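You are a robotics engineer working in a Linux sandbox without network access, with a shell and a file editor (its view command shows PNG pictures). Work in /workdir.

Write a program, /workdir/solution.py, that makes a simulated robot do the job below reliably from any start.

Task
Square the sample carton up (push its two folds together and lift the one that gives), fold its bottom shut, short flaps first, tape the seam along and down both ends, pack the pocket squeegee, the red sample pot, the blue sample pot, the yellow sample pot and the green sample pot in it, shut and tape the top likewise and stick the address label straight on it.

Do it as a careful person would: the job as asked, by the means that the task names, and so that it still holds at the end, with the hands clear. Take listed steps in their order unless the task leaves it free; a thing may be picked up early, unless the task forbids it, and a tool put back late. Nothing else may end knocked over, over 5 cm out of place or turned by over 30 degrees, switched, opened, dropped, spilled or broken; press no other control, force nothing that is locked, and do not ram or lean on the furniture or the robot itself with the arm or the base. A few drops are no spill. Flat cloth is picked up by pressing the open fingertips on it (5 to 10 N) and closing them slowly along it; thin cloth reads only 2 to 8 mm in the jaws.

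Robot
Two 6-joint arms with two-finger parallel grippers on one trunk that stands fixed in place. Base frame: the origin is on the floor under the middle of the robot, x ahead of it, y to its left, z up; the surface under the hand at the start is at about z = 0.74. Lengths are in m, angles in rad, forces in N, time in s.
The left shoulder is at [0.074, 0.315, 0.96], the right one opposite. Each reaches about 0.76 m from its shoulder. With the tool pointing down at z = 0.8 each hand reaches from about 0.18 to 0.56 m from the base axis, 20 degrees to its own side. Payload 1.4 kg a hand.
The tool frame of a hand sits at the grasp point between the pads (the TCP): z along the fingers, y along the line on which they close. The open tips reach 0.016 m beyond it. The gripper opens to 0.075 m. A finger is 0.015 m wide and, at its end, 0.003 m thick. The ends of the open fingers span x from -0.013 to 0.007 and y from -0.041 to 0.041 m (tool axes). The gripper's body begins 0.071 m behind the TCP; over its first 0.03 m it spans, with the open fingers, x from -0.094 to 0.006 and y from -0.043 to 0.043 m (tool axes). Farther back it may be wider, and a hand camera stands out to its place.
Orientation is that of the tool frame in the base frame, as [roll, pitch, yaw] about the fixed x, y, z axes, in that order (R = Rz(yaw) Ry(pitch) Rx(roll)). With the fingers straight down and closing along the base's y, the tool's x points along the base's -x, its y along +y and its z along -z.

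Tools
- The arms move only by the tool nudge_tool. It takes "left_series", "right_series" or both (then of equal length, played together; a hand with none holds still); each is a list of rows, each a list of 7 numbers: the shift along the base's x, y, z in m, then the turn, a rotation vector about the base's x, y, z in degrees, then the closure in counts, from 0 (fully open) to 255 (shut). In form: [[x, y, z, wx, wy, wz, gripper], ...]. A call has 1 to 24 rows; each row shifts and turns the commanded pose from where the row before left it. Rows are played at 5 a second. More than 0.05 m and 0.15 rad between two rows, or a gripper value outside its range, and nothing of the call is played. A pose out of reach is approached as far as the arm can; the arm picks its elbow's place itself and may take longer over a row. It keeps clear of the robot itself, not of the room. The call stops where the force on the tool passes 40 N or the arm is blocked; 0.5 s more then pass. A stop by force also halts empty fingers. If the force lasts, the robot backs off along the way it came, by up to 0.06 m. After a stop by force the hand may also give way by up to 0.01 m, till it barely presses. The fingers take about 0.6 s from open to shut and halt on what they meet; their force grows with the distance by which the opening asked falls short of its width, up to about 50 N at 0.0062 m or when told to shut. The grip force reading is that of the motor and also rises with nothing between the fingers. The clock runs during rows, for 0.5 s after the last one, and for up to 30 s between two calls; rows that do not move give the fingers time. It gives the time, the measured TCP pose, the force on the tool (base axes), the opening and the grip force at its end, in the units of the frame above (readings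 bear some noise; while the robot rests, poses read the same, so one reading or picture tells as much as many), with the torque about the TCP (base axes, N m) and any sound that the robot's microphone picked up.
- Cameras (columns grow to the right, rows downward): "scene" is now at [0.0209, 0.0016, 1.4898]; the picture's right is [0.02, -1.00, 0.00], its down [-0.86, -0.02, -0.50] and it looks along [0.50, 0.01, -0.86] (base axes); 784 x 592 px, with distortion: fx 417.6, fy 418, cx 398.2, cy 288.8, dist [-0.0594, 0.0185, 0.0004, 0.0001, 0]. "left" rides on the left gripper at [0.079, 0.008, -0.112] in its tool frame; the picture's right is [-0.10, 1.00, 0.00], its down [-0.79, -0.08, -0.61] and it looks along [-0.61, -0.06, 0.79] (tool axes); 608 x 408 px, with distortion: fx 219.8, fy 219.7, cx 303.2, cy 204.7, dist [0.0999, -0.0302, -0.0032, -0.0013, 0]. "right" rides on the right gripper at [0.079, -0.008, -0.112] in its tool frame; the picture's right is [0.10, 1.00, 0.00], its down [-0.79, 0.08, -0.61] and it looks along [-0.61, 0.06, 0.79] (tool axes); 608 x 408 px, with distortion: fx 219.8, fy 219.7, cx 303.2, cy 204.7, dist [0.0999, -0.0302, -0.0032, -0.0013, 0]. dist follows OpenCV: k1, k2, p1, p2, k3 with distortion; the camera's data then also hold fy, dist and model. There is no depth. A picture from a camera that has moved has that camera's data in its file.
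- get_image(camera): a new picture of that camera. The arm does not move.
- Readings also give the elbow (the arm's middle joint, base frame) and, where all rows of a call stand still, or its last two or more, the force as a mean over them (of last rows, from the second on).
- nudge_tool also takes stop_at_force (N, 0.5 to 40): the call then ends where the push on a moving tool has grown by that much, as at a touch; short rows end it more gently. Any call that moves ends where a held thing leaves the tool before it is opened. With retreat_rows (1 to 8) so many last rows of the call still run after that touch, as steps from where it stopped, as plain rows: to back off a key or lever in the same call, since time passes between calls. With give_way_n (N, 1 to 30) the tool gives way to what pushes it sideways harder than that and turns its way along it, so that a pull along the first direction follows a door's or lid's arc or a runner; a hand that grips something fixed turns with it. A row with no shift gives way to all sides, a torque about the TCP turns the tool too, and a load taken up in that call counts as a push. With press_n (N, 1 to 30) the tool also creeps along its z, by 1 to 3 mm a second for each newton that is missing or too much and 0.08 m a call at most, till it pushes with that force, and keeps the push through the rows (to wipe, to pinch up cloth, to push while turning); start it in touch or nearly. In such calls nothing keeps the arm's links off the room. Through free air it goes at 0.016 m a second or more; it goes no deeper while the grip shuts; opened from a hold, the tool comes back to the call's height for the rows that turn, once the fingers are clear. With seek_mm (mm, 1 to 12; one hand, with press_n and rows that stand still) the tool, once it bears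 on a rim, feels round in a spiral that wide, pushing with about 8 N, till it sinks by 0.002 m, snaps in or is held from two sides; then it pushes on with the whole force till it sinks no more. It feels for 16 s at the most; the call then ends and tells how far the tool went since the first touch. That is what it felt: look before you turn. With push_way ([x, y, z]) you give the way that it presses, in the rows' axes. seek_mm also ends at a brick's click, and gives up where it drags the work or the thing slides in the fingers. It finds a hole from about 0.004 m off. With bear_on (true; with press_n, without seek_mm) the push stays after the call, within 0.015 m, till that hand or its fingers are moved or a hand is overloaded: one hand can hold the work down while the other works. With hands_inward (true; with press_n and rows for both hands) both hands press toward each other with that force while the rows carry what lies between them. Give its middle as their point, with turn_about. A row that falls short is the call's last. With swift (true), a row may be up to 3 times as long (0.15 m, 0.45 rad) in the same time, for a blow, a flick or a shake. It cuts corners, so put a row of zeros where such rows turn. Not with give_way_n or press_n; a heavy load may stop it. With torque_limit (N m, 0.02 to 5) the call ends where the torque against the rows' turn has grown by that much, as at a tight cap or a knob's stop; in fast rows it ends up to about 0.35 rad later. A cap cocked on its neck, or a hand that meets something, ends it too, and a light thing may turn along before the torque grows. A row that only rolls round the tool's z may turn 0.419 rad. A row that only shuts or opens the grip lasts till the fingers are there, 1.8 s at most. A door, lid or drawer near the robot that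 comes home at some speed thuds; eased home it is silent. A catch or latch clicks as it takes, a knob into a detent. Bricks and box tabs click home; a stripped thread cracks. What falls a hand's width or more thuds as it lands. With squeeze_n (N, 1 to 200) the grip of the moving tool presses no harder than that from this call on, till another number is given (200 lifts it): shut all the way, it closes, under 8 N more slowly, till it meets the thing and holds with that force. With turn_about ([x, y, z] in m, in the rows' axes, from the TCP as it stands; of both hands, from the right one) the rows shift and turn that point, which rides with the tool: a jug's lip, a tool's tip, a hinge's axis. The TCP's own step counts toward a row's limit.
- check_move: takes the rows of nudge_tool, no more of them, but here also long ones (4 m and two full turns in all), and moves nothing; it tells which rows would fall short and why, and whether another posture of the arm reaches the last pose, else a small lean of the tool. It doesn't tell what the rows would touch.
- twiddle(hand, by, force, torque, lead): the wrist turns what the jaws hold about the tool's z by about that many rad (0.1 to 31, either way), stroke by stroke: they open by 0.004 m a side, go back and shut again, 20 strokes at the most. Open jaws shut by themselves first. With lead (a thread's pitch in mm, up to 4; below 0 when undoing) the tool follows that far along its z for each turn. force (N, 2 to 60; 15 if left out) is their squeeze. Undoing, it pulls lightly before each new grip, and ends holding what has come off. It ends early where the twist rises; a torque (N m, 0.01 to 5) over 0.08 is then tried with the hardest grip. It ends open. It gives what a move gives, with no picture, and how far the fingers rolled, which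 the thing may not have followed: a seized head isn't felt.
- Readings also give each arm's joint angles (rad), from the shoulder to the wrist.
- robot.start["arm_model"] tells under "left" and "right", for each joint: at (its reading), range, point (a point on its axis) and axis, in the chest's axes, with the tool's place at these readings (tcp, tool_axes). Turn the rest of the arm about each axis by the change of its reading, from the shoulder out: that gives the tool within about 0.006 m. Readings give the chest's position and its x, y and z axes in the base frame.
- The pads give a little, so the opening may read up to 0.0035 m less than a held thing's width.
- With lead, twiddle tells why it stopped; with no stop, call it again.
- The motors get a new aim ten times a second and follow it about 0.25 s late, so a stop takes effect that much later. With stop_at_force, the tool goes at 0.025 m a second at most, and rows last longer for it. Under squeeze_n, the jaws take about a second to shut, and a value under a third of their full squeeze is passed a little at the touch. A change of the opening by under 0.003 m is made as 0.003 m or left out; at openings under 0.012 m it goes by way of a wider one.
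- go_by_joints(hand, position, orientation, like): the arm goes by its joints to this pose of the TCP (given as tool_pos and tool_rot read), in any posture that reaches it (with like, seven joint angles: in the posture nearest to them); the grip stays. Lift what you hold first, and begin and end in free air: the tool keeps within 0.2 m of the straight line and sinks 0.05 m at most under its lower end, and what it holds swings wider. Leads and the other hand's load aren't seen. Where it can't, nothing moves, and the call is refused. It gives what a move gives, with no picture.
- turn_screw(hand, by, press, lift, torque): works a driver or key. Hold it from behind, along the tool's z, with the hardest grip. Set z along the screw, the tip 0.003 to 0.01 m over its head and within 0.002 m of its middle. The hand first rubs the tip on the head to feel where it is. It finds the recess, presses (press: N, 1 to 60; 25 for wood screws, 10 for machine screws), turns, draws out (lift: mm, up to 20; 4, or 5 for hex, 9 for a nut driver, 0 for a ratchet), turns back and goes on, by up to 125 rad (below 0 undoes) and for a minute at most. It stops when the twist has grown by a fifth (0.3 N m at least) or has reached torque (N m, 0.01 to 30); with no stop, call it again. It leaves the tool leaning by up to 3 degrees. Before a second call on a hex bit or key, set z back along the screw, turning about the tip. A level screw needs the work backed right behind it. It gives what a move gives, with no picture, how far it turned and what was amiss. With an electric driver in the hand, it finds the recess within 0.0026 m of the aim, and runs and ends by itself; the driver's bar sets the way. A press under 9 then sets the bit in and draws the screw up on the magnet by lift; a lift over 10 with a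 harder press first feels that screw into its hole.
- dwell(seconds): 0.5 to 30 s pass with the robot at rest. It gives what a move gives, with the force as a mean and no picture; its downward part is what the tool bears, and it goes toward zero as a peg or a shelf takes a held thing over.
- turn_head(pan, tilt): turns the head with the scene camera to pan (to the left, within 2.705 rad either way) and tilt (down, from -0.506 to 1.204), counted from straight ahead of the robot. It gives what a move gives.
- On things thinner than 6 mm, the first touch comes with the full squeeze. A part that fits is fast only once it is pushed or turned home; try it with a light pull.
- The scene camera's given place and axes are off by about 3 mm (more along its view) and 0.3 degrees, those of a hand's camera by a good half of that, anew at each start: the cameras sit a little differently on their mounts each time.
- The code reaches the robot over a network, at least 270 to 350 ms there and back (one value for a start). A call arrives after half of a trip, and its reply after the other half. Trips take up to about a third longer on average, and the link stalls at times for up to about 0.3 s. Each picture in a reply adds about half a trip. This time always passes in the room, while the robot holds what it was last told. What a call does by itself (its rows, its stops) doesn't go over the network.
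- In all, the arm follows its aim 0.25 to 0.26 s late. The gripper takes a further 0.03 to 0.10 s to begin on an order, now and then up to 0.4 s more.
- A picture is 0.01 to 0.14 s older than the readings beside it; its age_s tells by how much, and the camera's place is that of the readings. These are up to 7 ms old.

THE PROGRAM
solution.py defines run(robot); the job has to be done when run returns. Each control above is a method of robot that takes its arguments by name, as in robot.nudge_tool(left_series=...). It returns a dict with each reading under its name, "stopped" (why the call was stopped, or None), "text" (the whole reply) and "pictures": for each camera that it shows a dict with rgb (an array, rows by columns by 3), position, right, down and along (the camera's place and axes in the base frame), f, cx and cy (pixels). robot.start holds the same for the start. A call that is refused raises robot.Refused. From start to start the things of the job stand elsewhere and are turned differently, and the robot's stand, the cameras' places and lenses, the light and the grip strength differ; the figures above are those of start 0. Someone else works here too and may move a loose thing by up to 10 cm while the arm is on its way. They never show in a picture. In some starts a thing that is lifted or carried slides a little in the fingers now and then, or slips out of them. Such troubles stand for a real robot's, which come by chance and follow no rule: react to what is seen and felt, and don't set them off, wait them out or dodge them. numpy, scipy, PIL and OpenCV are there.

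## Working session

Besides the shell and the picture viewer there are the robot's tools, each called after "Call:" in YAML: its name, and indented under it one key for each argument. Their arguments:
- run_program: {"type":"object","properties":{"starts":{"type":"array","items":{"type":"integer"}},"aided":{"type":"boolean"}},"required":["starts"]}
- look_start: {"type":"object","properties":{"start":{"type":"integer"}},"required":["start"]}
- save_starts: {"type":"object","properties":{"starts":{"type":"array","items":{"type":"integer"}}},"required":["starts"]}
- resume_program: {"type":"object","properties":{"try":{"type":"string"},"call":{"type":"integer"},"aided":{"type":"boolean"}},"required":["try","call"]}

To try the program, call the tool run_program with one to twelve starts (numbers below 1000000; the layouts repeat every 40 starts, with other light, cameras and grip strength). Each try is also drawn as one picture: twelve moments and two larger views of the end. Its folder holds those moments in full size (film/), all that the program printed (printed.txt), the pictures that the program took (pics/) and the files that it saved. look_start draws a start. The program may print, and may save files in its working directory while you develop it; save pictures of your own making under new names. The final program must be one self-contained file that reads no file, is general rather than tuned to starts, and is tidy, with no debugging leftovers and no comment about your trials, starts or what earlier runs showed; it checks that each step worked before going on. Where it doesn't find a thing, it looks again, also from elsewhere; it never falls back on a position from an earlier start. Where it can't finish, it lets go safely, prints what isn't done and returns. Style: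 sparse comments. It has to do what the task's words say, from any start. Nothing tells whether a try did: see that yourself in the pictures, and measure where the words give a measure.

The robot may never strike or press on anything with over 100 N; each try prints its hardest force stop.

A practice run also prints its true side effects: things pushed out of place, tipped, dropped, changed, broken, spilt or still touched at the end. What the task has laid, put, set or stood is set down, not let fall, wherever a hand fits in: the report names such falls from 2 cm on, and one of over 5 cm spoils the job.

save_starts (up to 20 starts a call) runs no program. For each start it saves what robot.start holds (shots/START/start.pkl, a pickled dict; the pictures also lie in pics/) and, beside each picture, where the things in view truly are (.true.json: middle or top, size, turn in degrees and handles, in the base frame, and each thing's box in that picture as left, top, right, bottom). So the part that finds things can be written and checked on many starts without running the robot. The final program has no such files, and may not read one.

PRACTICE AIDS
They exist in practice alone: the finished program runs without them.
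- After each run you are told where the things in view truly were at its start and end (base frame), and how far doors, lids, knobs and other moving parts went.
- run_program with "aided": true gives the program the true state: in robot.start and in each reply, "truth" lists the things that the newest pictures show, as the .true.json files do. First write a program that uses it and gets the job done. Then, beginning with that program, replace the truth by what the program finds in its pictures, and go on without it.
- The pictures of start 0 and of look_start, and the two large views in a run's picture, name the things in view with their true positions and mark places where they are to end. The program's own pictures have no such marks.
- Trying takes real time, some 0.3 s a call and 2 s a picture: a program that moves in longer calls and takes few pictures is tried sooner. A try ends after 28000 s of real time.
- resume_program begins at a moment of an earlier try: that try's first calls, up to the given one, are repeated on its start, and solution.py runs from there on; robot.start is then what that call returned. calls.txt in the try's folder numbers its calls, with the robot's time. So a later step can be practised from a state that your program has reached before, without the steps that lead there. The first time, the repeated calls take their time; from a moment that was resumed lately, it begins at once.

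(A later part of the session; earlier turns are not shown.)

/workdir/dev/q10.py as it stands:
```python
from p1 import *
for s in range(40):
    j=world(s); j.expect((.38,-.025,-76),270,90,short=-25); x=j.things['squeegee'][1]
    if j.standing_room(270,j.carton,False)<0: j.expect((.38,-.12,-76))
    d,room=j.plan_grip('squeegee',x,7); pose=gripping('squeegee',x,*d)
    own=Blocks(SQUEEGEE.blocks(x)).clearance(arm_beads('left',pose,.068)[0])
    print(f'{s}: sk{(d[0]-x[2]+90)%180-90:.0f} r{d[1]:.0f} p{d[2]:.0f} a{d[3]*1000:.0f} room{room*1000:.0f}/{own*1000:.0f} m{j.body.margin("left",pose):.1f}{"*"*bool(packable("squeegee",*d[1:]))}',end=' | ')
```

```bash
cd /workdir/dev; cat job.py
```

```text
SHAPES = {'tray': RIM, 'feeder': BERTH, 'gun': GUN, 'squeegee': SQUEEGEE, **dict.fromkeys(POTS, POT)}
ROLLING, TAPING = vec(0.41, -0.06, -90), vec(0.43, -0.1, -53)
PANS = -0.1, 0.15, -0.35


def called(name):
    return name + ' pot' * (name in POTS)


class Bench:
    """Finds the things and gets the hands and the carton to where a step needs them."""

    def __init__(self, robot):
        self.body = Body(robot)
        self.room = Room(self.body)
        self.things = self.room.things
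        self.pan = self.view = self.seen = self.gun_home = None
        self.in_hand = self.upright = self.label_turn = self.grip_for_label = None
        self.packed, self.backdrops, self.loose, self.flap_blocked = [], {}, {}, False
        self.rng = np.random.default_rng(0)

    @property
    def carton(self):
        return self.things['carton'][1]

    @property
    def roll(self):
        return self.things['carton'][0].roll

    def expect(self, spot=None, roll=None, walls=None, short=None, long=None):
        x = self.carton.copy()
        for part, value in ((np.s_[:3], spot), (3, walls), ([5, 7], short), ([4, 6], long)):
            if value is not None:
                x[part] = value
        self.things['carton'] = Carton(self.roll if roll is None else roll), x

    def rim(self, x):
        return axes_of(x, MIDDLE[self.roll] + 0.047)

    def top(self, x):
        return axes_of(x, MIDDLE[self.roll] + 0.053)

    def look(self, pan=PANS[0]):
        if self.pan != pan:
            self.body.call('turn_head', pan=pan, tilt=1.0)
            self.pan = pan
        self.view = self.body.look()
        return self.view

    def park(self, *hands):
        goals = {h: PARK[h] for h in hands or SIDE if np.linalg.norm(self.body.aim(h)[0] - PARK[h][0]) > 0.02}
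        if goals:
            self.room.travel(**goals)

    def views(self, h, by_hand):
        """Pictures of one side of the table, from the head and then from that side's hand."""
        self.park(h)
        for pan in () if by_hand else (0.4, 0.1, 0.7):
            yield self.look(pan * SIDE[h])
        for turn in (0, -30, 30):
            R = rot(Z, turn * SIDE[h] + 15 * (h == 'left') - 15)
            self.room.travel(**{h: (vec(0.06, 0.3 * SIDE[h], 1.0) + 0.27 * R[:, 0], R @ rot(Y, -5) @ DOWN)})
            yield self.body.look(h)

    def spot(self, view, name):
        pots = [self.things[colour][1] for colour in POTS if colour in self.things]
        if name in POTS:
            return find_pot(view, name, self.on_carton)
        if name == 'squeegee':
            return find_squeegee(view, pots, self.on_carton)
        if name == 'tray':
            return find_tray(view, self.things['squeegee'][1], pots)
        return {'feeder': find_label, 'gun': find_gun}[name](view)

    def on_carton(self, point):
        return bool((abs((point - self.carton[:2]) @ rot(Z, self.carton[2])[:2, :2]) < (HALF_L, HALF_W)).all())

    def search(self, h, *names, also=(), by_hand=False):
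        """Looks from place to place until the things are seen clearly, or else takes their best sightings."""
        fits = {name: [] for name in (*names, *also)}

        def settle(name, least):
            if surest(fits[name], least) is not None:
                self.things[name] = SHAPES[name], surest(fits.pop(name), least)
        for view in self.views(h, by_hand):
            for name in list(fits):
                fits[name] += self.spot(view, name)
                settle(name, 0.78)
            if not set(fits) & set(names):
                return
        for name in set(fits) & set(names):
            settle(name, 0.56)
            if name in fits:
                raise Trouble(f'the {called(name)} was not found')

    def calibrate(self):
        """Learns how the arms and cameras truly stand. Gives a new picture, if the carton lay still meanwhile."""
        body = self.body
        self.park()
        views = [self.look(pan) for pan in (0.4, -0.55, -0.1)]
        view, (flat, share) = max(((view, find_flat(view)) for view in views[::-1]), key=lambda seen: min(seen[1][1], 0.8))
        if share < 0.5:
            raise Trouble('the flat carton was not found')
        survey, good = Survey(body, view, flat), dict.fromkeys(SIDE, 0)
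        for other in views:
            if other is not view:
                survey.add(other)
        for h in SIDE:
            for pose in survey_poses(h, flat, self.room.judge(h, width=0.075), self.rng):
                self.room.travel(**{h: pose})
                good[h] += survey.add(body.look(h))
            self.park(h)
        flat = survey.finish()
        self.things['carton'] = Carton(0), flat_carton(flat)
        view = self.look()
        return view if min(good.values()) > 2 and np.abs((find_flat(view)[0] - flat) * vec(1, 1, 0.15)).max() < 0.004 else None

    def take_stock(self):
        view = self.calibrate() or self.calibrate() or self.calibrate()
        if view is None:
            raise Trouble('the hands could not be checked against the carton')
        self.room.edge = find_table_edge(view)
        self.backdrops = {pan: backdrop(view if pan == PANS[0] else self.look(pan), self.carton) for pan in PANS}
        feet = [ends for ends in starmap(find_poster, product(self.backdrops.values(), (0.2, 0.26, 0.32))) if ends is not None]
        if feet:
            self.room.add_poster(max(feet, key=lambda ends: min(ends[1, 1] - ends[0, 1], 0.38)))
        self.search('left', *POTS, 'squeegee')
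        self.search('left', 'tray')
        self.search('right', 'feeder', 'gun')
        self.gun_home, self.room.unknown_below = self.things['gun'][1], TABLE
        self.park()
        self.see_carton()

    def locate(self, pan, walls=0.0, short=0.0, long=0.0, former=None):
        """The carton in a new picture and how well it fits. Its angles are free by so much; it may lie as it formerly did."""
        view, (shape, x) = self.look(pan), self.things['carton']
        if x[3] < 3 and not walls:
            flat, share = find_flat(view)
            return shape, flat_carton(flat), share + 0.06
        view.backdrop = self.backdrops[pan]
        others, angles = self.room.solids(['carton']), vec(walls, long, short, long, short)

        def likely(shape, guess):
            rough = fit(view, shape, guess, (0.12, 0.12, 35, walls, 0, 0, 0, 0), others, 7200)[0]
            return shape, *fit(view, shape, rough, (0.012, 0.012, 5, *angles), others)
        states = [x]
        if walls and not shape.roll:
            states += [np.r_[x[:3], angle, x[4:]] for angle in (10, 35, 60, 88) if abs(angle - x[3]) > 12]
        for flap in np.flatnonzero(angles[1:]) + 4:
            states += [np.where(np.arange(8) == flap, angle, y) for y in states for angle in (5, 50) if abs(angle - x[flap]) > 22]
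        fits = [(shape, *fit(view, shape, x, (0.025, 0.025, 10, *angles), others, 2400 if any(angles) else 1200))]
        fits += [likely(shape, y) for y in states] + ([likely(*former)] if former else [])
        trust = [(1.03 if y is fits[0][1] else 1) * (1.08 if abs(y - x)[3:].max() < 22 else 1) for _, y, _ in fits]
        shape, x, share = fits[np.argmax(np.multiply(trust, [explained(view, s, y, others) for s, y, _ in fits]))]
        if walls and x[3] > 45 and not shape.roll:
            x = fit(view, MOUTH, x, (0, 0, 0, *angles), others, 200)[0]
        return shape, x, share

    def see_carton(self, **free):
        sightings = []
        for pan in PANS:
            sightings.append((*self.locate(pan, **free), pan, self.view))
            if sightings[-1][2] > 0.6:
                break
        shape, x, share, *seen = max(sightings, key=lambda sighting: sighting[2])
        if share < 0.48:
            raise Trouble('the carton is not as it should be')
        self.things['carton'], self.seen = (shape, x), seen
        return x

    def in_place(self):
        pan, before = self.seen
        view = self.look(pan)
        view.backdrop = before.backdrop
        return still_there(before, view, *self.things['carton']) > 0.45

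    def ways_up(self, station, height, skip=()):
        return {h: way_up(self.room.judge(h, skip, self.body.opening(h), self.room.held[h]), pose, height) for h, pose in station.items()}

    def descend(self, ways):
        self.body.move(**{h: way[-2::-1] for h, way in ways.items()}, step=0.025)
        self.body.settle(*ways)

    def rise(self, height, *hands, skip=()):
        self.body.relax(*hands)
        self.body.move(**{h: way[1:] for h, way in self.ways_up({h: self.body.aim(h) for h in hands}, height, skip).items()}, step=0.03)

    def begin(self, station, height, need=None, usual=None, **openings):
        """Brings the hands down to their first station at the carton, which is first put where the step has room."""
        for _ in range(4):
            if need:
                self.arrange(need, usual)
            poses = station(self.carton)
            self.body.jaws(rows=1, **{h: openings.get(h, 0) for h in poses})
            ways = self.ways_up(poses, height)
            self.room.travel(**{h: way[-1] for h, way in ways.items()})
            if self.in_place():
                self.descend(ways)
                return self.carton
            self.park(*ways)
            self.see_carton()
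        raise Trouble('the carton does not stay in its place')

    def finish(self, height, **free):
        self.rise(height, *SIDE)
        self.park()
        return self.see_carton(**free)

    def standing_room(self, roll, x, pressed=True):
        gap = Blocks(self.room.blocks(['carton']) + FULL_TRAY.blocks(self.things['tray'][1])).clearance(outline(roll, x))
        return min(gap, 3 * gap - 0.012, 0.5 * (x[0] - self.room.edge - (0.095 if roll % 180 and pressed else 0.05)))

    def clamp_room(self, roll, *spots, askew=False):
        """The room that both hands have on the carton at these spots, and their best stances."""
        best = dict.fromkeys(SIDE, (-1.0, (0, 0)))
        for turn, pitch, h in product((0, -8, 8, -16, 16) if askew else (0,), (30, 45, 15, 58, 0, -15, 70), SIDE):
            if best[h][0] < (0.004 if turn else 0.012):
                room = self.room.spare([{h: clamp(x, MIDDLE[roll], (pitch, turn), 0, 0.018)[h]} for x in spots])
                best[h] = max(best[h], (room - 0.0003 * abs(turn), (pitch, turn)))
        rooms, stances = zip(*best.values())
        return min(rooms), stances

    def arrange(self, need, usual, pressed=True):
        """Puts the carton where a step has the room that it needs, near its usual spot."""
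        upright = self.carton[3] > 45

        def worth(spot, clamped=upright):
            x = np.r_[spot, self.carton[3:]]
            room = min(self.standing_room(self.roll, x, pressed), 0.012)
            if room > -0.01:
                room = min(room, need(x), self.clamp_room(self.roll, x)[0] if clamped else 1.0)
            return room - 0.0007 * (((spot - usual) / vec(0.08, 0.08, 12)) ** 2).sum() - 0.1 * (room < -0.01)
        if worth(self.carton[:3], False) > 0.008:
            return
        best = best_spot(worth, usual)
        for slack in (0.004, 0.006, 0.009):
            near = (abs(self.carton[:3] - best) < (0.006, 0.006, 2.5)).all() or worth(self.carton[:3], False) > worth(best) - slack
            if near or upright and self.clamp_room(self.roll, self.carton, askew=True)[0] < -0.008:
                return
            (self.carry if upright else self.slide)(best)

    def sliding_way(self, x, spot):
        """Spots that lead the flat carton past the things beside it."""
        def leg(a, b):
            return np.linspace(a, b, int(max(np.linalg.norm((b - a)[:2]) / 0.02, abs(b - a)[2] / 8)) + 2)

        def room(way):
            rooms = [min(0.02, self.standing_room(0, np.r_[y, self.carton[3:]])) for y in way]
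            return min(rooms) + 0.2 * np.mean(rooms) - 0.0002 * len(way)
        halfways = (x + (spot - x) * shares for shares in product((0, 0.5, 1), repeat=3))
        return max((np.r_[leg(x, halfway), leg(halfway, spot)[1:]] for halfway in halfways), key=room)

    def slide(self, spot):
        body = self.body
        x = self.begin(lambda x: {h: dragging(h, x, x, 0, 0.015) for h in SIDE}, 0.08)[:3]
        body.move(**{h: [dragging(h, x, x, force) for force in (0, 6)] for h in SIDE}, step=0.008)
        off = {h: (body.pose(h)[0] - body.aim(h)[0]) * vec(1, 1, 0) for h in SIDE}
        way = [*self.sliding_way(x, spot), spot, spot]
        body.follow([{h: shifted(dragging(h, b, a, 6), off[h]) for h in SIDE} for a, b in zip(way, way[1:])], limit=5, yielding=SIDE, step=0.012)
        body.let_up(*SIDE)
        self.expect(spot)
        self.finish(0.07)

    def take(self, stance, need=None, usual=None):
        height = MIDDLE[self.roll]

        def station(x):
            if self.room.spare([clamp(x, height, stance(x), 0, 0.015)]) < -0.012:
                raise Trouble('the hands have no room at the carton')
            return clamp(x, height, stance(x), 0, 0.02)
        x = self.begin(station, 0.08, need, usual)
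        self.body.through([clamp(x, height, stance(x), force) for force in (0, self.clamp_force())], step=0.008, rest=2)
        return x, stance(x)

    def clamp_force(self):
        return 10 if self.packed else 6

    def convey(self, stations, **pace):
        """Moves the clamped carton a stretch at a time, as long as it keeps the hands apart."""
        body = self.body
        for k in range(0, len(stations), 2):
            body.through(stations[k:k + 2], **pace)
            felt, meant = (np.linalg.norm(where('left')[0] - where('right')[0]) for where in (body.pose, body.aim))
            if felt < meant - 0.02:
                raise Trouble('the carton slipped from the hands')

    def put(self, spot, roll, stance, **free):
        height = MIDDLE[roll]
        self.body.through([clamp(spot, height - 0.002, stance, self.clamp_force()), clamp(spot, height, stance),
                           clamp(spot, height, stance, 0, 0.022)], step=0.008)
        self.expect(spot, roll)
        self.finish(0.08, **free)

    def carry(self, goal):
        """Carries the carton toward a spot, as far as the hands have room without a new hold."""
        def hold(*spots):
            return self.clamp_room(self.roll, *spots, askew=self.clamp_room(self.roll, self.carton)[0] < 0.003)
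        x = self.carton[:3]
        enough = min(0.008, hold(x)[0], hold(goal)[0]) - 0.002
        spot = next((y for y in np.linspace(goal, x, 4)[:3] if hold(x, y)[0] > enough), (x + goal) / 2)
        x, stance = self.take(lambda x: hold(x, spot)[1])
        height, force, weight = MIDDLE[self.roll] + 0.018, self.clamp_force(), 0.6 * len(self.packed)
        self.convey([clamp(y, height, stance, force, weight=weight) for y in np.linspace(x[:3], spot, 6)], step=0.012, turn=0.05)
        self.put(spot, self.roll, stance, walls=16 * (self.roll == 0))

    def rolling_room(self, x, stance=(66, 0)):
        return self.room.spare([clamp(x, MIDDLE[self.roll], stance, 0, 0.015)])
< truncated lines 310-507 >
...   self.room.spare([{'left': on_corner(top, 12), 'right': rolling(top, *w)} for w in late], (0, 0.024), loads))

    def steadying(self):
        """The right hand's hold and opening while the far flap is folded. Over the goods it must keep the short flap down."""
        return (on_flap_root, 0.0) if self.packed else (astride_near_flap, 0.04)

    def folding_room(self, x):
        rim = self.rim(x)
        room = self.room.spare([{'left': on_far_flap(rim, -22), 'right': self.steadying()[0](rim, 1)}, {'left': on_far_flap(rim, 88, 0.6)},
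                                {'left': holding_far_flap(rim, 88, 1.0), 'right': on_near_flap(rim, -22)}])
        return min(room, 0.009 + 0.25 * self.taping_room(x))

    def crease(self, h, first, station):
        """Leads one hand's long flap shut. A station is made from the angle, the moment and the other hand's counterpush."""
        for angle in (-8, 0, 6, 13, 21, 29, 37, 46, 55, 64, 73, 81, 88):
            if angle > first - 12:
                moment = np.interp(angle, (-5, 0, 10, 35, 90), (0, 0.2, 0.4, 0.48, 0.46))
                self.body.move(**station(angle, moment, 14 * moment * np.cos(np.radians(angle))), step=0.012)
                self.body.correct(h, 5, False)
                self.flap_blocked = np.linalg.norm(self.body.lag(h)) > 0.04
                if self.flap_blocked:
                    raise Trouble('a long flap is blocked')

    def fold_far(self):
        """The right hand keeps the carton in place."""
        body, (hold, opening) = self.body, self.steadying()

        def station(x):
            return {'left': on_far_flap(self.rim(x), min(x[6], 0) - 22), 'right': hold(self.rim(x), height=0.02)}
        x = self.begin(station, 0.07, self.folding_room, TAPING, right=opening)
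        rim = self.rim(x)
        try:
            if opening:
                body.move(right=hold(rim), step=0.008)
                body.jaws(right=0.001)
            body.follow([{'right': hold(rim, share)} for share in (0.12, 0.55, 1)], limit=4, yielding=['right'], step=0.008)
            self.crease('left', min(x[6], 0), lambda a, moment, push: {'left': on_far_flap(rim, a, moment), 'right': hold(rim, 1, push)})
            body.wait(8)
            body.relax('left')
            body.move(left=[on_far_flap(rim, a, max(0, a - 55) / 90) for a in (88, 78, 68, 58, 48, 30)], step=0.012)
        finally:
            body.let_up(*SIDE)
            body.jaws(right=opening)
        body.move(right=shifted(body.aim('right'), 0.025 * Z), step=0.012)
        self.expect(long=(x[4], 48))

    def fold_near(self):
        """The left hand keeps the carton in place and the far flap down."""
        body = self.body
        x = self.begin(lambda x: {'left': holding_far_flap(self.rim(x), x[6] - 16), 'right': on_near_flap(self.rim(x), x[4] - 22)}, 0.05, self.folding_room, TAPING)
        rim = self.rim(x)
        body.follow([{'left': holding_far_flap(rim, x[6] + share * (88 - x[6]), 0.52 * share)} for share in (0, 0.25, 0.5, 0.75, 1)], limit=4, step=0.012)
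        body.follow([{'left': holding_far_flap(rim, 88, moment)} for moment in (0.8, 1.0)], limit=4, yielding=['left'], step=0.012)
        self.crease('right', x[4], lambda a, moment, push: {'left': holding_far_flap(rim, 88, np.interp(a, (40, 85), (1.0, 0.6)), push),
                                                            'right': on_near_flap(rim, a, moment)})
        body.wait(30)
        # The left hand leaves first: its fingertip may have dug into the card.
        for h, on_flap in (('left', holding_far_flap), ('right', on_near_flap)):
            way = [on_flap(rim, a, max(0, a - 55) / 90) for a in (88, 78, 68, 58, 48, 36)]
            body.relax(h)
            body.move(**{h: way + [shifted(way[-1], 0.04 * Z)] * (h == 'left')}, step=0.012)
        self.expect(long=52)

    def fold_long(self):
        if self.flap_blocked and self.carton[6] < 15:
            self.fold_short()
        self.loose = {'long': 16}
        for _ in range(5):
            (self.fold_far if self.carton[6] < 32 else self.fold_near)()
            if self.finish(0.06, long=16)[[4, 6]].min() > 40:
                return
        raise Trouble('the long flaps do not stay down')

    def close_look(self, h, name, least):
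        """A thing's place, turn and height as the hand above it sees them."""
        view, (shape, x), others = self.body.look(h), self.things[name], self.room.solids([name])
        fits = [fit(view, shape, (*x, 0), (span, span, 6 * (name not in POTS), 0.008), others, 2400) for span in (0.006, 0.013, 0.02)]
        return surest(fits, least * (0.83 if name == 'squeegee' else 1))

    def hover(self, h, name, grasp, opening):
        """Lowers an open hand round a thing after a close look at it."""
        least = 0.8
        for count in range(5):
            shape, x = self.things[name]
            pose = grasp(x)
            self.body.jaws(**{h: opening}, rows=1)
            ways = self.ways_up({h: pose}, 0.085, [name])
            self.room.travel(**{h: ways[h][-1]})
            seen = self.close_look(h, name, least)
            if seen is not None:
                self.things[name] = shape, seen[:3]
                turn, o = rot(Z, seen[2] - x[2]), standing_at(x)[0] - (seen[3] - np.clip(seen[3], -0.004, 0.003)) * Z
                way = [(standing_at(seen)[0] + turn @ (p - o), turn @ R) for p, R in ways[h]]
                if np.linalg.norm(seen[:2] - x[:2]) > 0.005 and min(self.body.margin(h, pose) for pose in way[:3]) < 0.07:
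                    continue
                self.descend({h: way[1:]})
                self.body.move(**{h: way[0]}, step=0.015)
                if self.body.lag(h)[2] < 0.012:
                    self.body.settle(h)
                    return way[0]
                self.rise(0.085, h, skip=[name])
            self.search(h, name, by_hand=count % 2)
            if np.linalg.norm((self.things[name][1] - x)[:2]) < 0.008:
                least = max(0.6, least - 0.1)
        raise Trouble(f'the {called(name)} is not where it was seen')

    def lift_gun(self, grasp):
        body = self.body
        for _ in range(3):
            pose = self.hover('right', 'gun', grasp, 0.06)
            body.jaws(right=0, rows=5)
            if 0.017 < body.width('right') < 0.03:
                x = self.things.pop('gun')[1]
                o, G = standing_at(x)
                self.room.held['right'] = held_by(pose, carried(GUN_BEADS, o + GUN_HEIGHT * Z, G))
                body.load['right'] = 3.7, (o + G @ vec(0.015, 0, GUN_HEIGHT) - pose[0]) @ pose[1]
                return x
            body.jaws(right=0.06)
            self.rise(0.09, 'right')
            self.search('right', 'gun')
        raise Trouble('the tape gun could not be gripped')

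    def leave_gun(self, x):
        self.body.load['right'], self.room.held['right'], self.things['gun'] = (0.0, np.zeros(3)), NOTHING, (GUN, x)

    def lay_gun(self, x, pose):
        body = self.body
        body.move(right=shifted(pose, 0.012 * Z), step=0.02)
        body.settle('right')
        body.move(right=pose, step=0.008)
        self.leave_gun(x)
        body.move(right=pose)
        body.jaws(right=0.06)
        self.rise(0.09, 'right', skip=['gun'])

    @staticmethod
    def turned_gun(x, yaw):
        return vec(*x[:2] + ((rot(Z, x[2]) - rot(Z, yaw)) @ HUB)[:2], yaw)

    def wrist_turn(self, x):
        """How far the gun must be turned for the hand to take it with the camera toward its nose."""
        return next((turn for turn in range(0, 60, 2) if self.body.margin('right', on_handle(self.turned_gun(x, x[2] + turn))) > 0.09), 60)

    def gun_at_hand(self):
        return self.turned_gun(self.gun_home, self.gun_home[2] + self.wrist_turn(self.gun_home))

    def shift_gun(self, goal):
        """Moves the gun just over the table. The hand leans sideways if it does not reach the handle otherwise."""
        def hold(x, pitch, lean):
            return shifted(on_handle(x, grip=rot(X, lean) @ rot(Y, -pitch) @ DOWN), 0.0005 * abs(lean) * Z)

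        def worth(x, pitch, lean):
            return min(0.2, *(self.body.margin('right', pose) for pose in (hold(x, pitch, lean), hold(goal, pitch, 0)))) - 0.003 * abs(lean)

        def grasp(x):
            plans.append(max(product((5, 15, 25, 35), range(-32, 33, 4)), key=lambda angles: worth(x, *angles)))
            return hold(x, *plans[-1])
        plans = []
        x = self.lift_gun(grasp)
        pitch, lean = plans[-1]
        way = [hold(x + share * (goal - x), pitch, (1 - share) * lean) for share in np.linspace(0, 1, 5)]
        self.body.move(right=[shifted(pose, 0.015 * Z) for pose in way], step=0.015, turn=0.06)
        self.lay_gun(goal, way[-1])

    def has_gun(self):
        if 'gun' not in self.things and self.body.width('right') < 0.012:
            self.leave_gun(self.gun_home)
        return 'gun' not in self.things

    def take_gun(self):
        self.search('right', 'gun')
        if self.wrist_turn(self.things['gun'][1]) > 8:
            self.shift_gun(self.gun_at_hand())

        def grasp(x):
            if self.wrist_turn(x) > 16:
                raise Trouble('the tape gun does not lie at hand')
            return on_handle(x, self.wrist_turn(x))
        self.lift_gun(grasp)
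        self.room.held['right'] = held_by((GRIP_AT, GRIP), GUN_BEADS)
        self.rise(0.12, 'right')

    def return_gun(self):
        x = self.gun_at_hand()
        ways = self.ways_up({'right': shifted(on_handle(x), 0.012 * Z)}, 0.11)
        self.room.travel(right=ways['right'][-1])
        self.body.move(right=ways['right'][:0:-1], step=0.025)
        self.lay_gun(x, on_handle(x))

    def straighten_gun(self):
        self.search('right', 'gun')
        if (abs(self.things['gun'][1] - self.gun_home) > (0.03, 0.03, 20)).any():
            self.shift_gun(self.gun_home)
        self.park()

    def hold_seam(self):
        """Presses both long flaps shut with the left hand. Gives its pose for a push along the seam."""
        body = self.body
        top = self.top(self.begin(lambda x: {'left': on_seam(self.top(x), 0, 0.055)}, 0.04, left=0.07))
        body.follow([{'left': on_seam(top, force, z)} for force, z in ((1, 0.032), (4, 0.022), (8, 0.012), (14, 0.002))], limit=3, step=0.012)
        body.jaws(left=0.036)
        body.relax('left')
        body.move(left=on_seam(top, 18), step=0.012)
        p, R = body.pose('left')

        def brace(push):
            return pressing((p, R), push * top[1] - 18 * Z, p + R @ PAD_EDGE)
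        body.move(left=brace(0), step=0.012)
        self.expect(long=90)
        return brace

    def glide(self, top, *way):
        """Takes the gun through the air, round an edge of the carton."""
        self.body.relax('right')
        self.body.move(right=[rolling(top, *w) for w in way], step=0.01, turn=0.05)
        self.body.settle('right')

    def roll_tape(self, top, *way):
        """Rolls the gun on the carton. Gives how far the roller stands from its aim at the end."""
        for w in way:
            self.body.follow([{'right': rolling(top, *w)}], limit=6, yielding=['right'], step=0.008, turn=0.05)
            lag = roller_of(self.body.pose('right')) - roller_of(self.body.aim('right'))
            if abs(lag[2]) > 0.03 or self.body.width('right') < 0.012:
                raise Trouble('the tape gun lost its way on the carton')
        return lag

    def start_tape(self, top, brace):
        """Sticks the tape's end to the right wall and rolls it up. Gives the carton's top as the roller felt it."""
        body, u = self.body, top[1]
        self.room.travel(right=rolling(top, WALL + 0.02, 0.05, 5))
        for force, lean in ((6, 5), (8, -3), (9, 1)):
            self.glide(top, (WALL + 0.012, -0.056, lean))
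            self.roll_tape(top, (WALL, -0.056, lean, -2 * u))
            body.heard = ''
            body.move(left=brace(0.7 * force), right=rolling(top, WALL, -0.056, lean, -force * u), step=0.008)
            off = self.roll_tape(top, *[(WALL, z, lean, -force * u) for z in (-0.045, -0.033, -0.021, -0.011)]) @ u
            top = (top[0] + (off - np.clip(off, -0.005, 0.005)) * u, *top[1:])
            body.relax('right')
            body.move(left=brace(0), right=rolling(top, WALL + 0.003, -0.007, lean), step=0.01)
            if 'rip' in body.heard:
                return top
            self.glide(top, (WALL + 0.012, -0.011, 5))
        raise Trouble('the tape does not stick')

    def lay_tape(self, top):
        body, u, r = self.body, top[1], ROLLER_RADIUS

        def along(*places):
            return [(s, r, np.interp(s, (-0.1, -0.02, 0.025, 0.1), (32, 20, 15, 12)), -np.interp(s, (-0.1, -0.06), (6, 8)) * Z) for s in places]
        self.glide(top, (WALL + 0.002, 0.018, 8), (HALF_L - 0.01, 0.018, 12))
        self.roll_tape(top, (HALF_L - 0.011, r, 12, -3 * Z), *along(0.095, 0.078, 0.06, 0.042, 0.025))
        body.move(left=[(*body.aim('left'), 0.15 * body.goal['left'][2]), shifted(on_seam(top, 0, 0.025), -0.025 * u)], step=0.012)
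        body.jaws(left=0, rows=1)
        body.move(left=[on_corner(top, 0, 0.03), on_corner(top, 0, 0.012)], step=0.02)
        body.settle('left')
        body.follow([{'left': on_corner(top, force)} for force in (3, 8, 14)], limit=3, yielding=['left'], step=0.012)
        self.roll_tape(top, *along(0.02, 0, -0.02, -0.04, -0.06, -0.08, -0.095))
        self.glide(top, (-0.098, r + 0.002, 32), (-0.105, r + 0.008, 32), (-WALL - 0.008, r + 0.002, 33))
        self.glide(top, (-WALL - 0.008, -0.002, 38), (-WALL - 0.006, -0.012, 45))
        self.roll_tape(top, (-WALL, -0.012, 46, 2 * u), *[(-WALL, z, 47, 4 * u) for z in (-0.014, -0.024, -0.036, -0.048, -0.058)])
        body.heard = ''
        for lean in (42, 37, 32, 28, 24):
            if lean > 35 or 'snap' not in body.heard:
                self.roll_tape(top, (-WALL, -0.058, lean, 4 * u))
        body.relax('right')
        body.move(right=[rolling(top, *w) for w in ((-WALL - 0.002, -0.058, 32), (-WALL - 0.02, -0.05, 30), (-WALL - 0.02, 0, 22), (-WALL - 0.015, 0.06, 15))], step=0.012)
        body.move(right=rolling(top, 0.15, 0.07, 10))

    def is_taped(self):
        c, u, w = self.top(self.see_carton())
        end = c - (HALF_L + 0.002) * u
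        return taped_share(self.seen[1], c - 0.09 * u, c + 0.09 * u, w) > 0.6 and taped_share(self.seen[1], end - 0.015 * Z, end - 0.04 * Z, w) > 0.2

    def tape(self):
        self.loose = {'long': 16}
        for _ in range(2):
            self.arrange(self.taping_room, TAPING)
            self.take_gun()
            self.see_carton()
            brace = self.hold_seam()
            self.lay_tape(self.start_tape(self.top(self.see_carton()), brace))
            self.body.let_up('left')
            self.rise(0.07, 'left')
            self.return_gun()
            self.park()
            if self.is_taped():
                return self.expect(short=90)
        raise Trouble('the tape does not lie on the seam')
```

```bash
cd /workdir/dev; cat room.py; cat dbg.py; grep -n "SQUEEGEE\|^TRAY\|^RIM\|^POT\b\|POT_BEADS" find.py see.py poses.py | head -30
```

```text
def beads(a, b, radius, count):
    return np.c_[np.linspace(a, b, count), np.full(count, radius)]


def finger_beads():
    z = np.linspace(0.0145, -0.068, 9)
    thick = np.interp(z, (-0.05, -0.012, 0.016), (0.022, 0.006, 0.003))
    back = np.interp(z, (-0.068, -0.038, -0.009, 0.016), (-0.075, -0.056, -0.033, -0.013))
    return np.concatenate([beads((0.007 - t / 2, t / 2, z), (x + t / 2, t / 2, z), t / 2, 4) for z, t, x in zip(z, thick, back)])


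FINGER = finger_beads()
PALM = np.concatenate([beads((-0.009, y, -0.086), (-0.079, y, -0.086), 0.016, 4) for y in (-0.028, 0, 0.028)] + [
    beads((-0.044, 0, -0.115), (-0.044, 0, -0.166), 0.032, 3), beads((-0.01, 0, -0.135), (0.07, 0, -0.122), 0.007, 6), [(0.083, 0, -0.117, 0.019)]])
FOREARM = np.c_[np.linspace((0, 0, 0.01), (0.225, 0, 0.06), 8), (0.066, 0.07, 0.07, 0.068, 0.062, 0.054, 0.046, 0.04)]
NOTHING = np.zeros((0, 4))
TIP = vec(-0.003, 0, 0.016)
TRUNK = [(vec(0.02, 0, 0.77), np.eye(3), vec(0.148, 0.43, 0.102), 0.0), (vec(0, 0, 1.2), np.eye(3), vec(0.05, 0.05, 0.32), 0.05),
         *((vec(0.06, y, 0.92), np.eye(3), vec(0.068, 0.068, 0.07), 0.068) for y in (-0.3, 0.3))]


def carried(balls, p, R):
    return np.c_[p + balls[:, :3] @ R.T, balls[:, 3]]


def arm_beads(h, pose, width=0.0, load=NOTHING):
    """Balls (x, y, z, radius) that cover the load and the fingers, and those that cover the rest of the arm."""
    finger = FINGER + vec(0, width / 2, 0, 0)
    q = ik(h, *pose[:2])[0]
    _, _, P, axes = chain(h, q)
    wrist = P[4] + np.outer((0, 0.5, 0, 0), P[3] - P[4]) + np.outer((0, 0, 0.037, 0.075), SIDE[h] * axes[4])
    links = np.r_[np.c_[np.r_[wrist, P[1] + np.outer((0.55, 0.75), P[2] - P[1])], np.full(6, 0.04)],
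                  carried(FOREARM, P[2], _rz(-SIDE[h] * q[0]) @ _ry(q[1] + q[2] - PI / 2))]
    return carried(np.r_[load, finger, finger * vec(1, -1, 1, 1)], *pose[:2]), np.r_[carried(PALM, *pose[:2]), links]


class Blocks:
    """Boxes (middle, axes, half sizes, rounding about their z) to keep clear of."""

    def __init__(self, blocks):
        self.middle, self.R, self.half, self.rounding = map(np.array, zip(*blocks))

    def clearance(self, balls):
        d, r = abs((balls[:, :3] - self.middle[:, None]) @ self.R) - self.half[:, None], self.rounding[:, None]

        def outside(a, b):
            return np.hypot(np.maximum(a, 0), np.maximum(b, 0)) + np.minimum(np.maximum(a, b), 0)
        return (outside(outside(d[..., 0] + r, d[..., 1] + r) - r, d[..., 2]) - balls[:, 3]).min()


def between(a, b):
    return (cdist(a[:, :3], b[:, :3]) - a[:, None, 3] - b[None, :, 3]).min()


def standing_at(x):
    return vec(x[0], x[1], TABLE), rot(Z, x[2])


class Room:
    """What stands where, and how the arms get about in between."""

    def __init__(self, body):
        self.body, self.things, self.known, self.edge = body, {}, {}, 0.0
        self.held, self.unknown_below = dict.fromkeys(SIDE, NOTHING), TABLE + 0.09
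        self.fixed, self.trunk = list(TRUNK), Blocks(TRUNK)

    def add_poster(self, ends):
        u = unit(vec(*ends[1] - ends[0], 0))
        R = frame(rot(u, 15) @ Z, u)
        self.fixed.append((vec(*ends.mean(0), TABLE) + R @ vec(0, -0.02, 0.14), R, vec(max(np.linalg.norm(ends[1] - ends[0]) / 2, 0.21), 0.02, 0.145), 0.0))

    def solids(self, skip=()):
        for name, (shape, x) in self.things.items():
            if self.known.get(name, (None,))[0] is not x:
                self.known[name] = x, shape.blocks(x)
        return [block for name in self.things if name not in skip for block in self.known[name][1]]

    def blocks(self, skip=()):
        return self.fixed + self.solids(skip)

    def judge(self, h, skip=(), width=0.0, load=NOTHING, more=(), apart=False):
        """A function that tells how much room, in m, a pose leaves; 0.1 rad to a joint's limit counts as 0.01 m."""
        blocks = Blocks(self.blocks(skip) + list(more))
        other = OTHER[h]
        beside = np.concatenate(arm_beads(other, self.body.pose(other), self.body.width(other), self.held[other]))

        def room(pose):
            tips, arm = arm_beads(h, pose, width, load)
            balls = np.r_[tips, arm]
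            return min(0.1 * self.body.margin(h, pose), blocks.clearance(balls), (arm[:, 2] - arm[:, 3]).min() - TABLE,
                       between(balls, beside) if apart else 1.0)
        return room

    def spare(self, stations, widths=(0.0, 0.0), loads=(NOTHING, NOTHING)):
        """The least room that the left and the right hand have, beside the carton, at these stations."""
        blocks, least = Blocks(self.blocks(['carton'])), 1.0
        for station in stations:
            arms = []
            for h, pose in station.items():
                tips, arm = arm_beads(h, pose, widths[h == 'right'], loads[h == 'right'])
                arms.append(np.r_[tips, arm])
                least = min(least, 0.1 * self.body.margin(h, pose), blocks.clearance(arms[-1]), (arm[:, 2] - arm[:, 3]).min() - TABLE)
                if len(pose) > 2 and self.trunk.clearance(arm) < 0.02 + 0.004 * np.linalg.norm(pose[2][:3]):
                    least = min(least, self.trunk.clearance(arm_beads(h, self.body.command(h, pose))[1]) + 0.008)
            if len(arms) == 2:
                gap = between(*arms)
                least = min(least, gap + 0.004, 2.5 * gap - 0.008)
        return least

    def route(self, h, goal):
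        """Poses through free air to the goal, straight in the joints or by a detour."""
        cal, width = self.body.cal[h], max(self.body.width(h), self.body.opening(h))
        room = self.judge(h, width=width, load=self.held[h], apart=True, more=[(vec(0.6, 0, self.unknown_below - 0.1), np.eye(3), vec(1, 1, 0.1), 0.0)])
        ends = self.body.aim(h), goal
        q0, q1 = (np.clip(cal.joints(*pose[:2])[0], Q_MIN + 0.07, Q_MAX - 0.07) for pose in ends)
        tight = [room(pose) for pose in ends]
        rng, detours = np.random.default_rng(0), []
        for _ in range(150):
            shares = np.sort(rng.uniform(0, 1, rng.integers(1, 3))).round(rng.integers(0, 2))
            raised = vec(0, -0.25, -0.1, 0.1, 0, 0) + vec(0.25, 0.2, 0.25, 0.35, 0.25, 0.2) * rng.normal(size=(len(shares), 6))
            detours.append([q0, *np.clip(q0 + shares[:, None] * (q1 - q0) + raised * rng.uniform(0.3, 1.5), Q_MIN + vec(0.25, 0.25, 0.6, 0.25, 0.25, 0.25), Q_MAX - 0.25), q1])
        best = -1.0, None
        for way in [[q0, q1]] + sorted(detours, key=lambda w: np.linalg.norm(np.diff(w, axis=0), axis=1).sum()):
            stations = np.concatenate([np.linspace(a, b, int(abs(b - a).max() / 0.085) + 2)[1:] for a, b in zip(way, way[1:])])
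            worst = 1.0
            for q in rng.permutation(stations):
                need = min(0.015, *(t + 0.02 * np.linalg.norm(q - e) for t, e in zip(tight, (q0, q1))))
                worst = min(worst, room(cal.true(*chain(h, q)[:2])) - need)
                if worst < best[0]:
                    break
            if worst > best[0]:
                best = worst, stations
            if worst > -0.003:
                break
        return [cal.true(*chain(h, q)[:2]) for q in best[1][:-1]] + [goal], best[0]

    def travel(self, **goals):
        """Takes the hands through free air, together if their ways stay apart."""
        self.body.relax(*goals)
        for h in self.body.astray & set(goals):
            self.body.anchor(h)
        ways = {h: self.route(h, goal) for h, goal in goals.items()}
        if len(ways) == 2:
            n = max(len(way) for way, _ in ways.values())
            even = {h: way + way[-1:] * (n - len(way)) for h, (way, _) in ways.items()}
            gaps = [between(*(np.concatenate(arm_beads(h, even[h][k], self.body.width(h), self.held[h])) for h in SIDE)) for k in range(n)]
            if min(gaps) > min(0.03, gaps[0] - 0.003, gaps[-1] - 0.003) and min(spare for _, spare in ways.values()) > -0.01:
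                return self.body.move(**even, step=0.049, turn=0.148)
            for h in sorted(ways, key=lambda h: -ways[h][1]):
                self.travel(**{h: goals[h]})
        else:
            self.body.move(**{h: way for h, (way, _) in ways.items()}, step=0.049, turn=0.148)


def climb(worth, start, scale, rounds=150, enough=np.inf):
    """The numbers near start that are worth the most."""
    rng, best = np.random.default_rng(0), vec(*start)
    most = worth(best)
    for size in np.geomspace(1.0, 0.06, rounds):
        if most > enough:
            break
        trial = best + size * vec(*scale) * rng.normal(size=len(best)) * (rng.random(len(best)) < 0.75)
        value = worth(trial)
        if value > most:
            best, most = trial, value
    return best


def eased(room, pose, pivot, shift=0.0, enough=0.012):
    """The pose, turned about a point of the tool and shifted sideways as little as gives it enough room."""
    point = pose[0] + pose[1] @ pivot

    def bent(d):
        R = expm(0.15 * d[:3]) @ pose[1]
        return point + shift * vec(d[3], d[4], 0) - R @ pivot, R
    return bent(climb(lambda d: min(room(bent(d)), enough) - 0.0006 * np.linalg.norm(d), np.zeros(5), np.ones(5), 130, enough - 1e-4))


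def way_up(room, pose, height, pivot=TIP, step=0.028):
    """Poses that lead up from this one, bent as far as the reach and the things around ask."""
    way, count = [pose[:2]], int(np.ceil(height / step))
    for k in range(count):
        way.append(eased(room, shifted(way[-1], height / count * Z), pivot, 0.005, min(0.014, room(pose) + 0.003 * (k + 1))))
    return way


import pickle, time, os, sys, traceback
np.set_printoptions(precision=4, suppress=True, linewidth=200)
LOG = open('log.txt', 'w')
SEEN = .6
RESUME, STOP, T0 = None, 99, time.time()


def log(*a):
    print(*a, file=LOG, flush=True)


class Counted:
    def __init__(self, robot, n=0):
        self._r, self.n, self.start, self.Refused = robot, n, robot.start, robot.Refused
        self.truth = {t['name']: t for t in robot.start.get('truth') or []}
        self.fresh = []

    def __getattr__(self, name):
        f = getattr(self._r, name)

        def g(**kw):
            r = f(**kw)
            self.n += 1
            if r.get('truth'):
                self.fresh = [t['name'] for t in r['truth']]
                self.truth.update({t['name']: t for t in r['truth']})
            if name != 'get_image':
                extra = [l[:150] for l in r['text'].split('\n') if not l.startswith(('time_s', 'left_', 'right_', 'chest', 'head pan', 'left joints', 'right joints', 'stops so far', 'heard: rip'))]
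                if any(extra):
                    log(f'  #{self.n} {name}', extra)
                TRACE.write(f'#{self.n} {name} {sys._getframe(2).f_code.co_name} {callers()} {state(JOB.body, r)} {"RIP" * ("rip" in r["text"].split())}\n'); TRACE.flush()
            return r
        return g


TRACE = open('trace.txt', 'w')


def callers():
    f, out = sys._getframe(2), []
    while f:
        if isinstance(f.f_locals.get('self'), Bench) and not f.f_code.co_name.startswith(('_', '<')): out.append(f.f_code.co_name)
        f = f.f_back
    return '<'.join(out[:3])


def state(b, r):
    b.last, s = r if 'left_tool_pos' in r else b.last, ''
    for h in SIDE:
        (p, R), (p0, R0) = b.pose(h), b.aim(h)
        if np.linalg.norm(p0 - PARK[h][0]) > .01:
            s += f' | {h[0]} {(p * 1000).round().astype(int)} lag {((p - p0) * 1000).round().astype(int)} {np.degrees(np.linalg.norm(logm(R @ R0.T))):.0f}d F {np.array(b.last[h + "_force"]).round().astype(int)} w{b.width(h) * 1000:.0f}'
    return f't={b.last["time_s"]:.0f}' + s


def _wrap(owner, name, after):
    f = owner[name] if isinstance(owner, dict) else getattr(owner, name)

    def _g(*a, **k):
        r = f(*a, **k)
        after(r, *a, **k)
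        return r
    owner.__setitem__(name, _g) if isinstance(owner, dict) else setattr(owner, name, _g)


def _saved(v, b, camera='scene'):
    v.n = n = b.robot.n; b.robot.view = v
    v.truth = {k: b.robot.truth[k] for k in b.robot.fresh}
    os.makedirs('v', exist_ok=True)
    v.things = {k: (getattr(s, 'roll', None), x) for k, (s, x) in JOB.things.items()}
    pickle.dump(v.__dict__, open(f'v/{n:04d}_{camera}.pkl', 'wb'))


def truth_of(view):
    T = view.truth
    ang = ' '.join(''.join(w[0] for w in k[14:].split()).replace('f', 'F', 1 if 'front' in k else 0).rstrip('f') + f"={T[k]['now']:.0f}" for k in sorted(T) if 'now' in T[k] and abs(T[k]['now']) > 1.5)
    P = {k[14:].split()[0]: vec(*T[k]['centre']) for k in T if k.endswith('wall')}
    if 'sample carton' in T: P['front'] = vec(*T['sample carton']['centre'])
    for a, b, turn in (('left', 'right', 0), ('front', 'back', None)):
        if a in P and b in P:
            return f'{((P[a] + P[b]) * 500).round().astype(int)} {heading(P[b] - P[a]):.1f} {ang}'
    return ang


def fx(x):
    return '[' + ' '.join(f'{v:.0f}' for v in np.multiply(x[:2], 1000)) + ' ' + ' '.join(f'{v:.1f}' if i < 2 else f'{v:.0f}' for i, v in enumerate(x[2:])) + ']'


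SHARES = []
_wrap(Body, 'look', _saved)
_wrap(Bench, 'look', lambda v, job, *a: callers().split('<')[0] not in ('locate', 'views', 'calibrate', 'take_stock', 'in_place') and log(f'  #{v.n} look', truth_of(v)))
_wrap(globals(), 'fit', lambda r, *a, **k: SHARES.append(round(r[1], 2)))


def _located(r, job, pan=None, **free):
    view = job.body.robot.view
    if r[0].roll != job.roll: log('  ** roll is', r[0].roll)
    r = r[1:]
    log(f'  #{view.n} {callers().split("<")[0]} {fx(r[0])} {r[1]:.2f} {"" if r[1] > SEEN else "NOT FOUND"} | T {truth_of(view)}'); SHARES.clear()


TRUE_NAME = {'gun': 'red tape gun', 'feeder': 'address label', 'squeegee': 'pocket squeegee', 'tray': 'goods tray', **{c: c + ' sample pot' for c in POTS}}


def off(job, name):
    t, x = job.body.robot.truth.get(TRUE_NAME[name]), job.things[name][1]
    return f'{name} {fx(x)}' + (f' err {fx((*(x[:2] - t["centre"][:2]), ((x[2] - t["yaw"] + 180) % 360 - 180) * (name not in POTS)))}' if t else '')


def _moved(r, b, left=None, right=None, **kw):
    for h, w in (('left', left), ('right', right)):
        if w is None: continue
        w = w if isinstance(w, list) else [w]
        ms = [b.cal[h].joints(*p[:2]) for p in w]
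        k = int(np.argmin([m for _, m in ms])); q, m = ms[k]
        if m < 0.055:
            log(f'  !! #{b.robot.n} {callers()} {h} margin {m:.2f} at {k}/{len(w)} j{int(np.argmin(np.minimum(q - Q_MIN, Q_MAX - q))) + 1}')


def _arranged(r, job, need, usual, pressed=True):
    log(f'  arranged {fx(job.carton[:3])} need {need(job.carton) * 1000:.0f} stand {job.standing_room(job.roll, job.carton, pressed) * 1000:.0f} clamp {job.clamp_room(job.roll, job.carton)[0] * 1000:.0f}')


def _packed(r, job, name):
    o, C = standing_at(job.carton); T = job.body.robot.truth
    log(f'  put_in {r}', {k[0]: fx((*(C.T @ (vec(*T[TRUE_NAME[k]]['centre']) - o))[:2], T[TRUE_NAME[k]]['centre'][2] * 1000, T[TRUE_NAME[k]]['tilt'], (T[TRUE_NAME[k]]['yaw'] - job.carton[2]) * (k not in POTS))) for k in job.packed if TRUE_NAME[k] in T})


def _released(way, job, x, pose):
    room = job.room.judge('left', ['carton'], 0.061, job.room.held['left'], WELL.blocks(x[:3]))
    log(f'  way room {[round(room(p) * 1000) for p in way]}')


_wrap(Bench, 'locate', _located)
_wrap(globals(), 'taped_share', lambda r, *a: log('  taped', r))
_wrap(globals(), 'paper_share', lambda r, *a: log(f'  paper {r:.2f}'))
_wrap(Bench, 'search', lambda r, job, h, *names, **k: log('  search', '; '.join(off(job, n) for n in names)))
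_wrap(Bench, 'arrange', _arranged)
_wrap(Folder, 'hover', lambda r, job, h, name, *a: log(f'  #{job.body.robot.n} hover', off(job, name), max(SHARES[-3:])))
_wrap(Job, 'plan_grip', lambda r, job, name, *a: log(f'  grip {name} {r[0].round()} room {r[1] * 1000:.0f}'))
_wrap(Job, 'lower_in', lambda r, job, n: r or log(f'  #{job.body.robot.n} lower_in failed'))
_wrap(globals(), 'still_there', lambda r, *a: r < .88 and log(f'  #{JOB.body.robot.n} still_there {r:.2f}'))
_wrap(Job, 'put_in', _packed)
_wrap(Body, 'move', _moved)
_let_go = Job.let_go
Job.let_go = lambda job, final: (log(f'  ** #{job.body.robot.n} TROUBLE', sys.exc_info()[1], '<'.join(f.name for f in traceback.extract_tb(sys.exc_info()[2])[::-1] if f.name[0] not in '_<')), _let_go(job, final))
_wrap(Room, 'route', lambda r, room, h, goal: r[1] < -0.004 and log(f'  !! route {h} {callers()} {r[1] * 1000:.0f}'))


def keep(job, i):
    b = job.body
    d = {k: v for k, v in b.__dict__.items() if k not in ('robot', 'cal', 'last')}
    more = {k: v for k, v in job.__dict__.items() if k not in ('body', 'room', 'things', 'view', 'seen', 'loose')}
    more['backdrops'] = {p: {**v.__dict__, 'slopes': {}} for p, v in job.backdrops.items()}
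    things = {k: (getattr(s, 'roll', None), x) for k, (s, x) in job.things.items()}
    room = {k: v for k, v in job.room.__dict__.items() if k not in ('body', 'things', 'known', 'trunk')}
    pickle.dump((d, {h: c.x for h, c in b.cal.items()}, b.robot.n, b.robot.truth, more, things, room), open(f'state_{i}.pkl', 'wb'))


def run(robot):
    global JOB
    JOB = job = Job(Counted(robot))
    b, first = job.body, 0
    if RESUME:
        first = RESUME[1]
        d, cal, b.robot.n, b.robot.truth, more, things, room = pickle.load(open(f'/workdir/runs/{RESUME[0]}/state_{first}.pkl', 'rb'))
        b.__dict__.update(d); job.__dict__.update(more); room['fixed'] = job.room.fixed + [f for f in room['fixed'] if f[0][0] > .3]; job.room.__dict__.update(room)
        b.cal = {h: Calibration(h, x) for h, x in cal.items()}
        for p in PANS:
            v = View.__new__(View); v.__dict__.update(more['backdrops'][p] if 'backdrops' in more else pickle.load(open('/workdir/runs/048_start16/v/0036_scene.pkl', 'rb')))
            if 'backdrops' not in more: v.backdrop = None; backdrop(v, v.things['carton'][1])
            job.backdrops[p] = v
        job.things.update({k: (SHAPES[k] if r is None else Carton(r), x) for k, (r, x) in things.items()})
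        job.packed = list(job.packed); job.see_carton()
    for i, (text, step) in list(enumerate(job.steps()))[first:STOP]:
        keep(job, i)
        log(f'== {i} {text} call {b.robot.n} t={b.last["time_s"]:.0f} real {time.time() - T0:.0f}')
        try:
            job.attempt(step)
            if i == 0: log('  edge', round(job.room.edge, 3), 'poster', [p[0].round(3) for p in job.room.fixed[4:]])
        except Exception:
            log(traceback.format_exc()[-900:])
            return
    keep(job, i + 1)
    log(f'== end call {b.robot.n} t={b.last["time_s"]:.0f} real {time.time() - T0:.0f}')
find.py:96:POT = Shape(drums=[((0, 0, 0.025), 0.027, 0.0208)], rings=[((0, 0, 0.046), 0.027)])
find.py:97:SQUEEGEE = Shape([((0, 0.011, 0.015), (0.045, 0.016, 0.011)), ((0, -0.016, 0.015), (0.045, 0.011, 0.003))])
find.py:98:TRAY = Shape([((0, 0, 0.011), (0.085, 0.125, 0.001))])
find.py:284:        x, share = fit(view, SQUEEGEE, guess, (0.016, 0.016, 9), others, 500)
find.py:286:        tops = (c + np.outer(np.linspace(-0.03, 0.03, 7), R[:, 0]) + half[2] * Z for c, R, half, _ in SQUEEGEE.blocks(x))
poses.py:10:RIM = Shape([((s * 0.083, 0, 0.006), (0.003, 0.125, 0.006)) for s in (-1, 1)] + [((0, s * 0.123, 0.006), (0.085, 0.003, 0.006)) for s in (-1, 1)])
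poses.py:14:POT_BEADS = np.c_[np.concatenate([ring_edges(0.024).reshape(-1, 3)[::3] + z * Z for z in (0.007, 0.043)]), np.full(32, 0.003)]
poses.py:15:SQUEEGEE_BEADS = np.concatenate([beads((-0.042, y, z), (0.042, y, z), 0.003, 7) for y in (-0.024, 0, 0.024) for z in (0.007, 0.023)])
```

```bash
cd /workdir/dev; time ./r q10.py; grep -n "def rolling_room" job.py; grep -n "def steadying" job.py
```

```text
0: sk-0 r1 p18 a1 room6/6 m1.0 | 1: sk-0 r1 p18 a1 room6/6 m1.0 | 2: sk0 r0 p12 a0 room6/7 m0.4* | 3: sk0 r0 p10 a0 room7/7 m0.5* | 4: sk-0 r1 p18 a1 room6/6 m1.0 | 5: sk9 r7 p33 a1 room6/6 m0.4 | 6: sk0 r0 p10 a0 room6/7 m0.3* | 7: sk-0 r1 p18 a1 room6/6 m1.2 | 8: sk0 r-0 p13 a0 room6/7 m0.4* | 9: sk0 r0 p10 a0 room6/7 m0.3* | 10: sk0 r0 p31 a1 room6/6 m0.4 | 11: sk0 r0 p10 a0 room6/7 m0.9* | 12: sk-0 r1 p18 a1 room6/6 m1.1 | 13: sk-1 r2 p19 a1 room6/6 m0.8 | 14: sk-0 r1 p18 a1 room6/6 m0.9 | 15: sk0 r0 p10 a0 room6/7 m1.0* | 16: sk-1 r1 p9 a-0 room6/7 m0.3* | 17: sk14 r15 p41 a-2 room-0/-0 m0.4 | 18: sk18 r15 p48 a-5 room-4/-4 m0.4 | 19: sk-0 r1 p18 a1 room6/6 m0.7 | 20: sk-0 r1 p18 a1 room6/6 m1.0 | 21: sk-0 r1 p18 a1 room6/6 m1.1 | 22: sk-0 r0 p14 a0 room7/7 m0.4* | 23: sk-0 r-6 p19 a1 room6/6 m0.7 | 24: sk0 r0 p10 a0 room6/7 m1.1* | 25: sk-0 r1 p18 a1 room6/6 m1.1 | 26: sk-1 r2 p19 a1 room6/6 m0.7 | 27: sk-0 r1 p18 a1 room6/6 m1.0 | 28: sk-0 r1 p18 a1 room6/6 m1.1 | 29: sk0 r0 p10 a0 room6/7 m0.5* | 30: sk0 r0 p7 a0 room6/7 m0.7* | 31: sk0 r0 p7 a0 room6/7 m0.8* | 32: sk0 r0 p7 a0 room6/7 m0.9* | 33: sk0 r0 p7 a0 room6/7 m1.0* | 34: sk0 r0 p7 a0 room6/7 m0.8* | 35: sk0 r0 p7 a0 room6/7 m0.8* | 36: sk0 r0 p12 a0 room6/7 m0.7* | 37: sk1 r5 p19 a1 room6/6 m0.6 | 38: sk0 r0 p10 a0 room6/7 m0.7* | 39: sk-0 r1 p18 a1 room6/6 m1.1 | 308:    def rolling_room(self, x, stance=(66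, 0)):
509:    def steadying(self):
real	0m6.206s
user	0m6.142s
sys	0m0.091s
```

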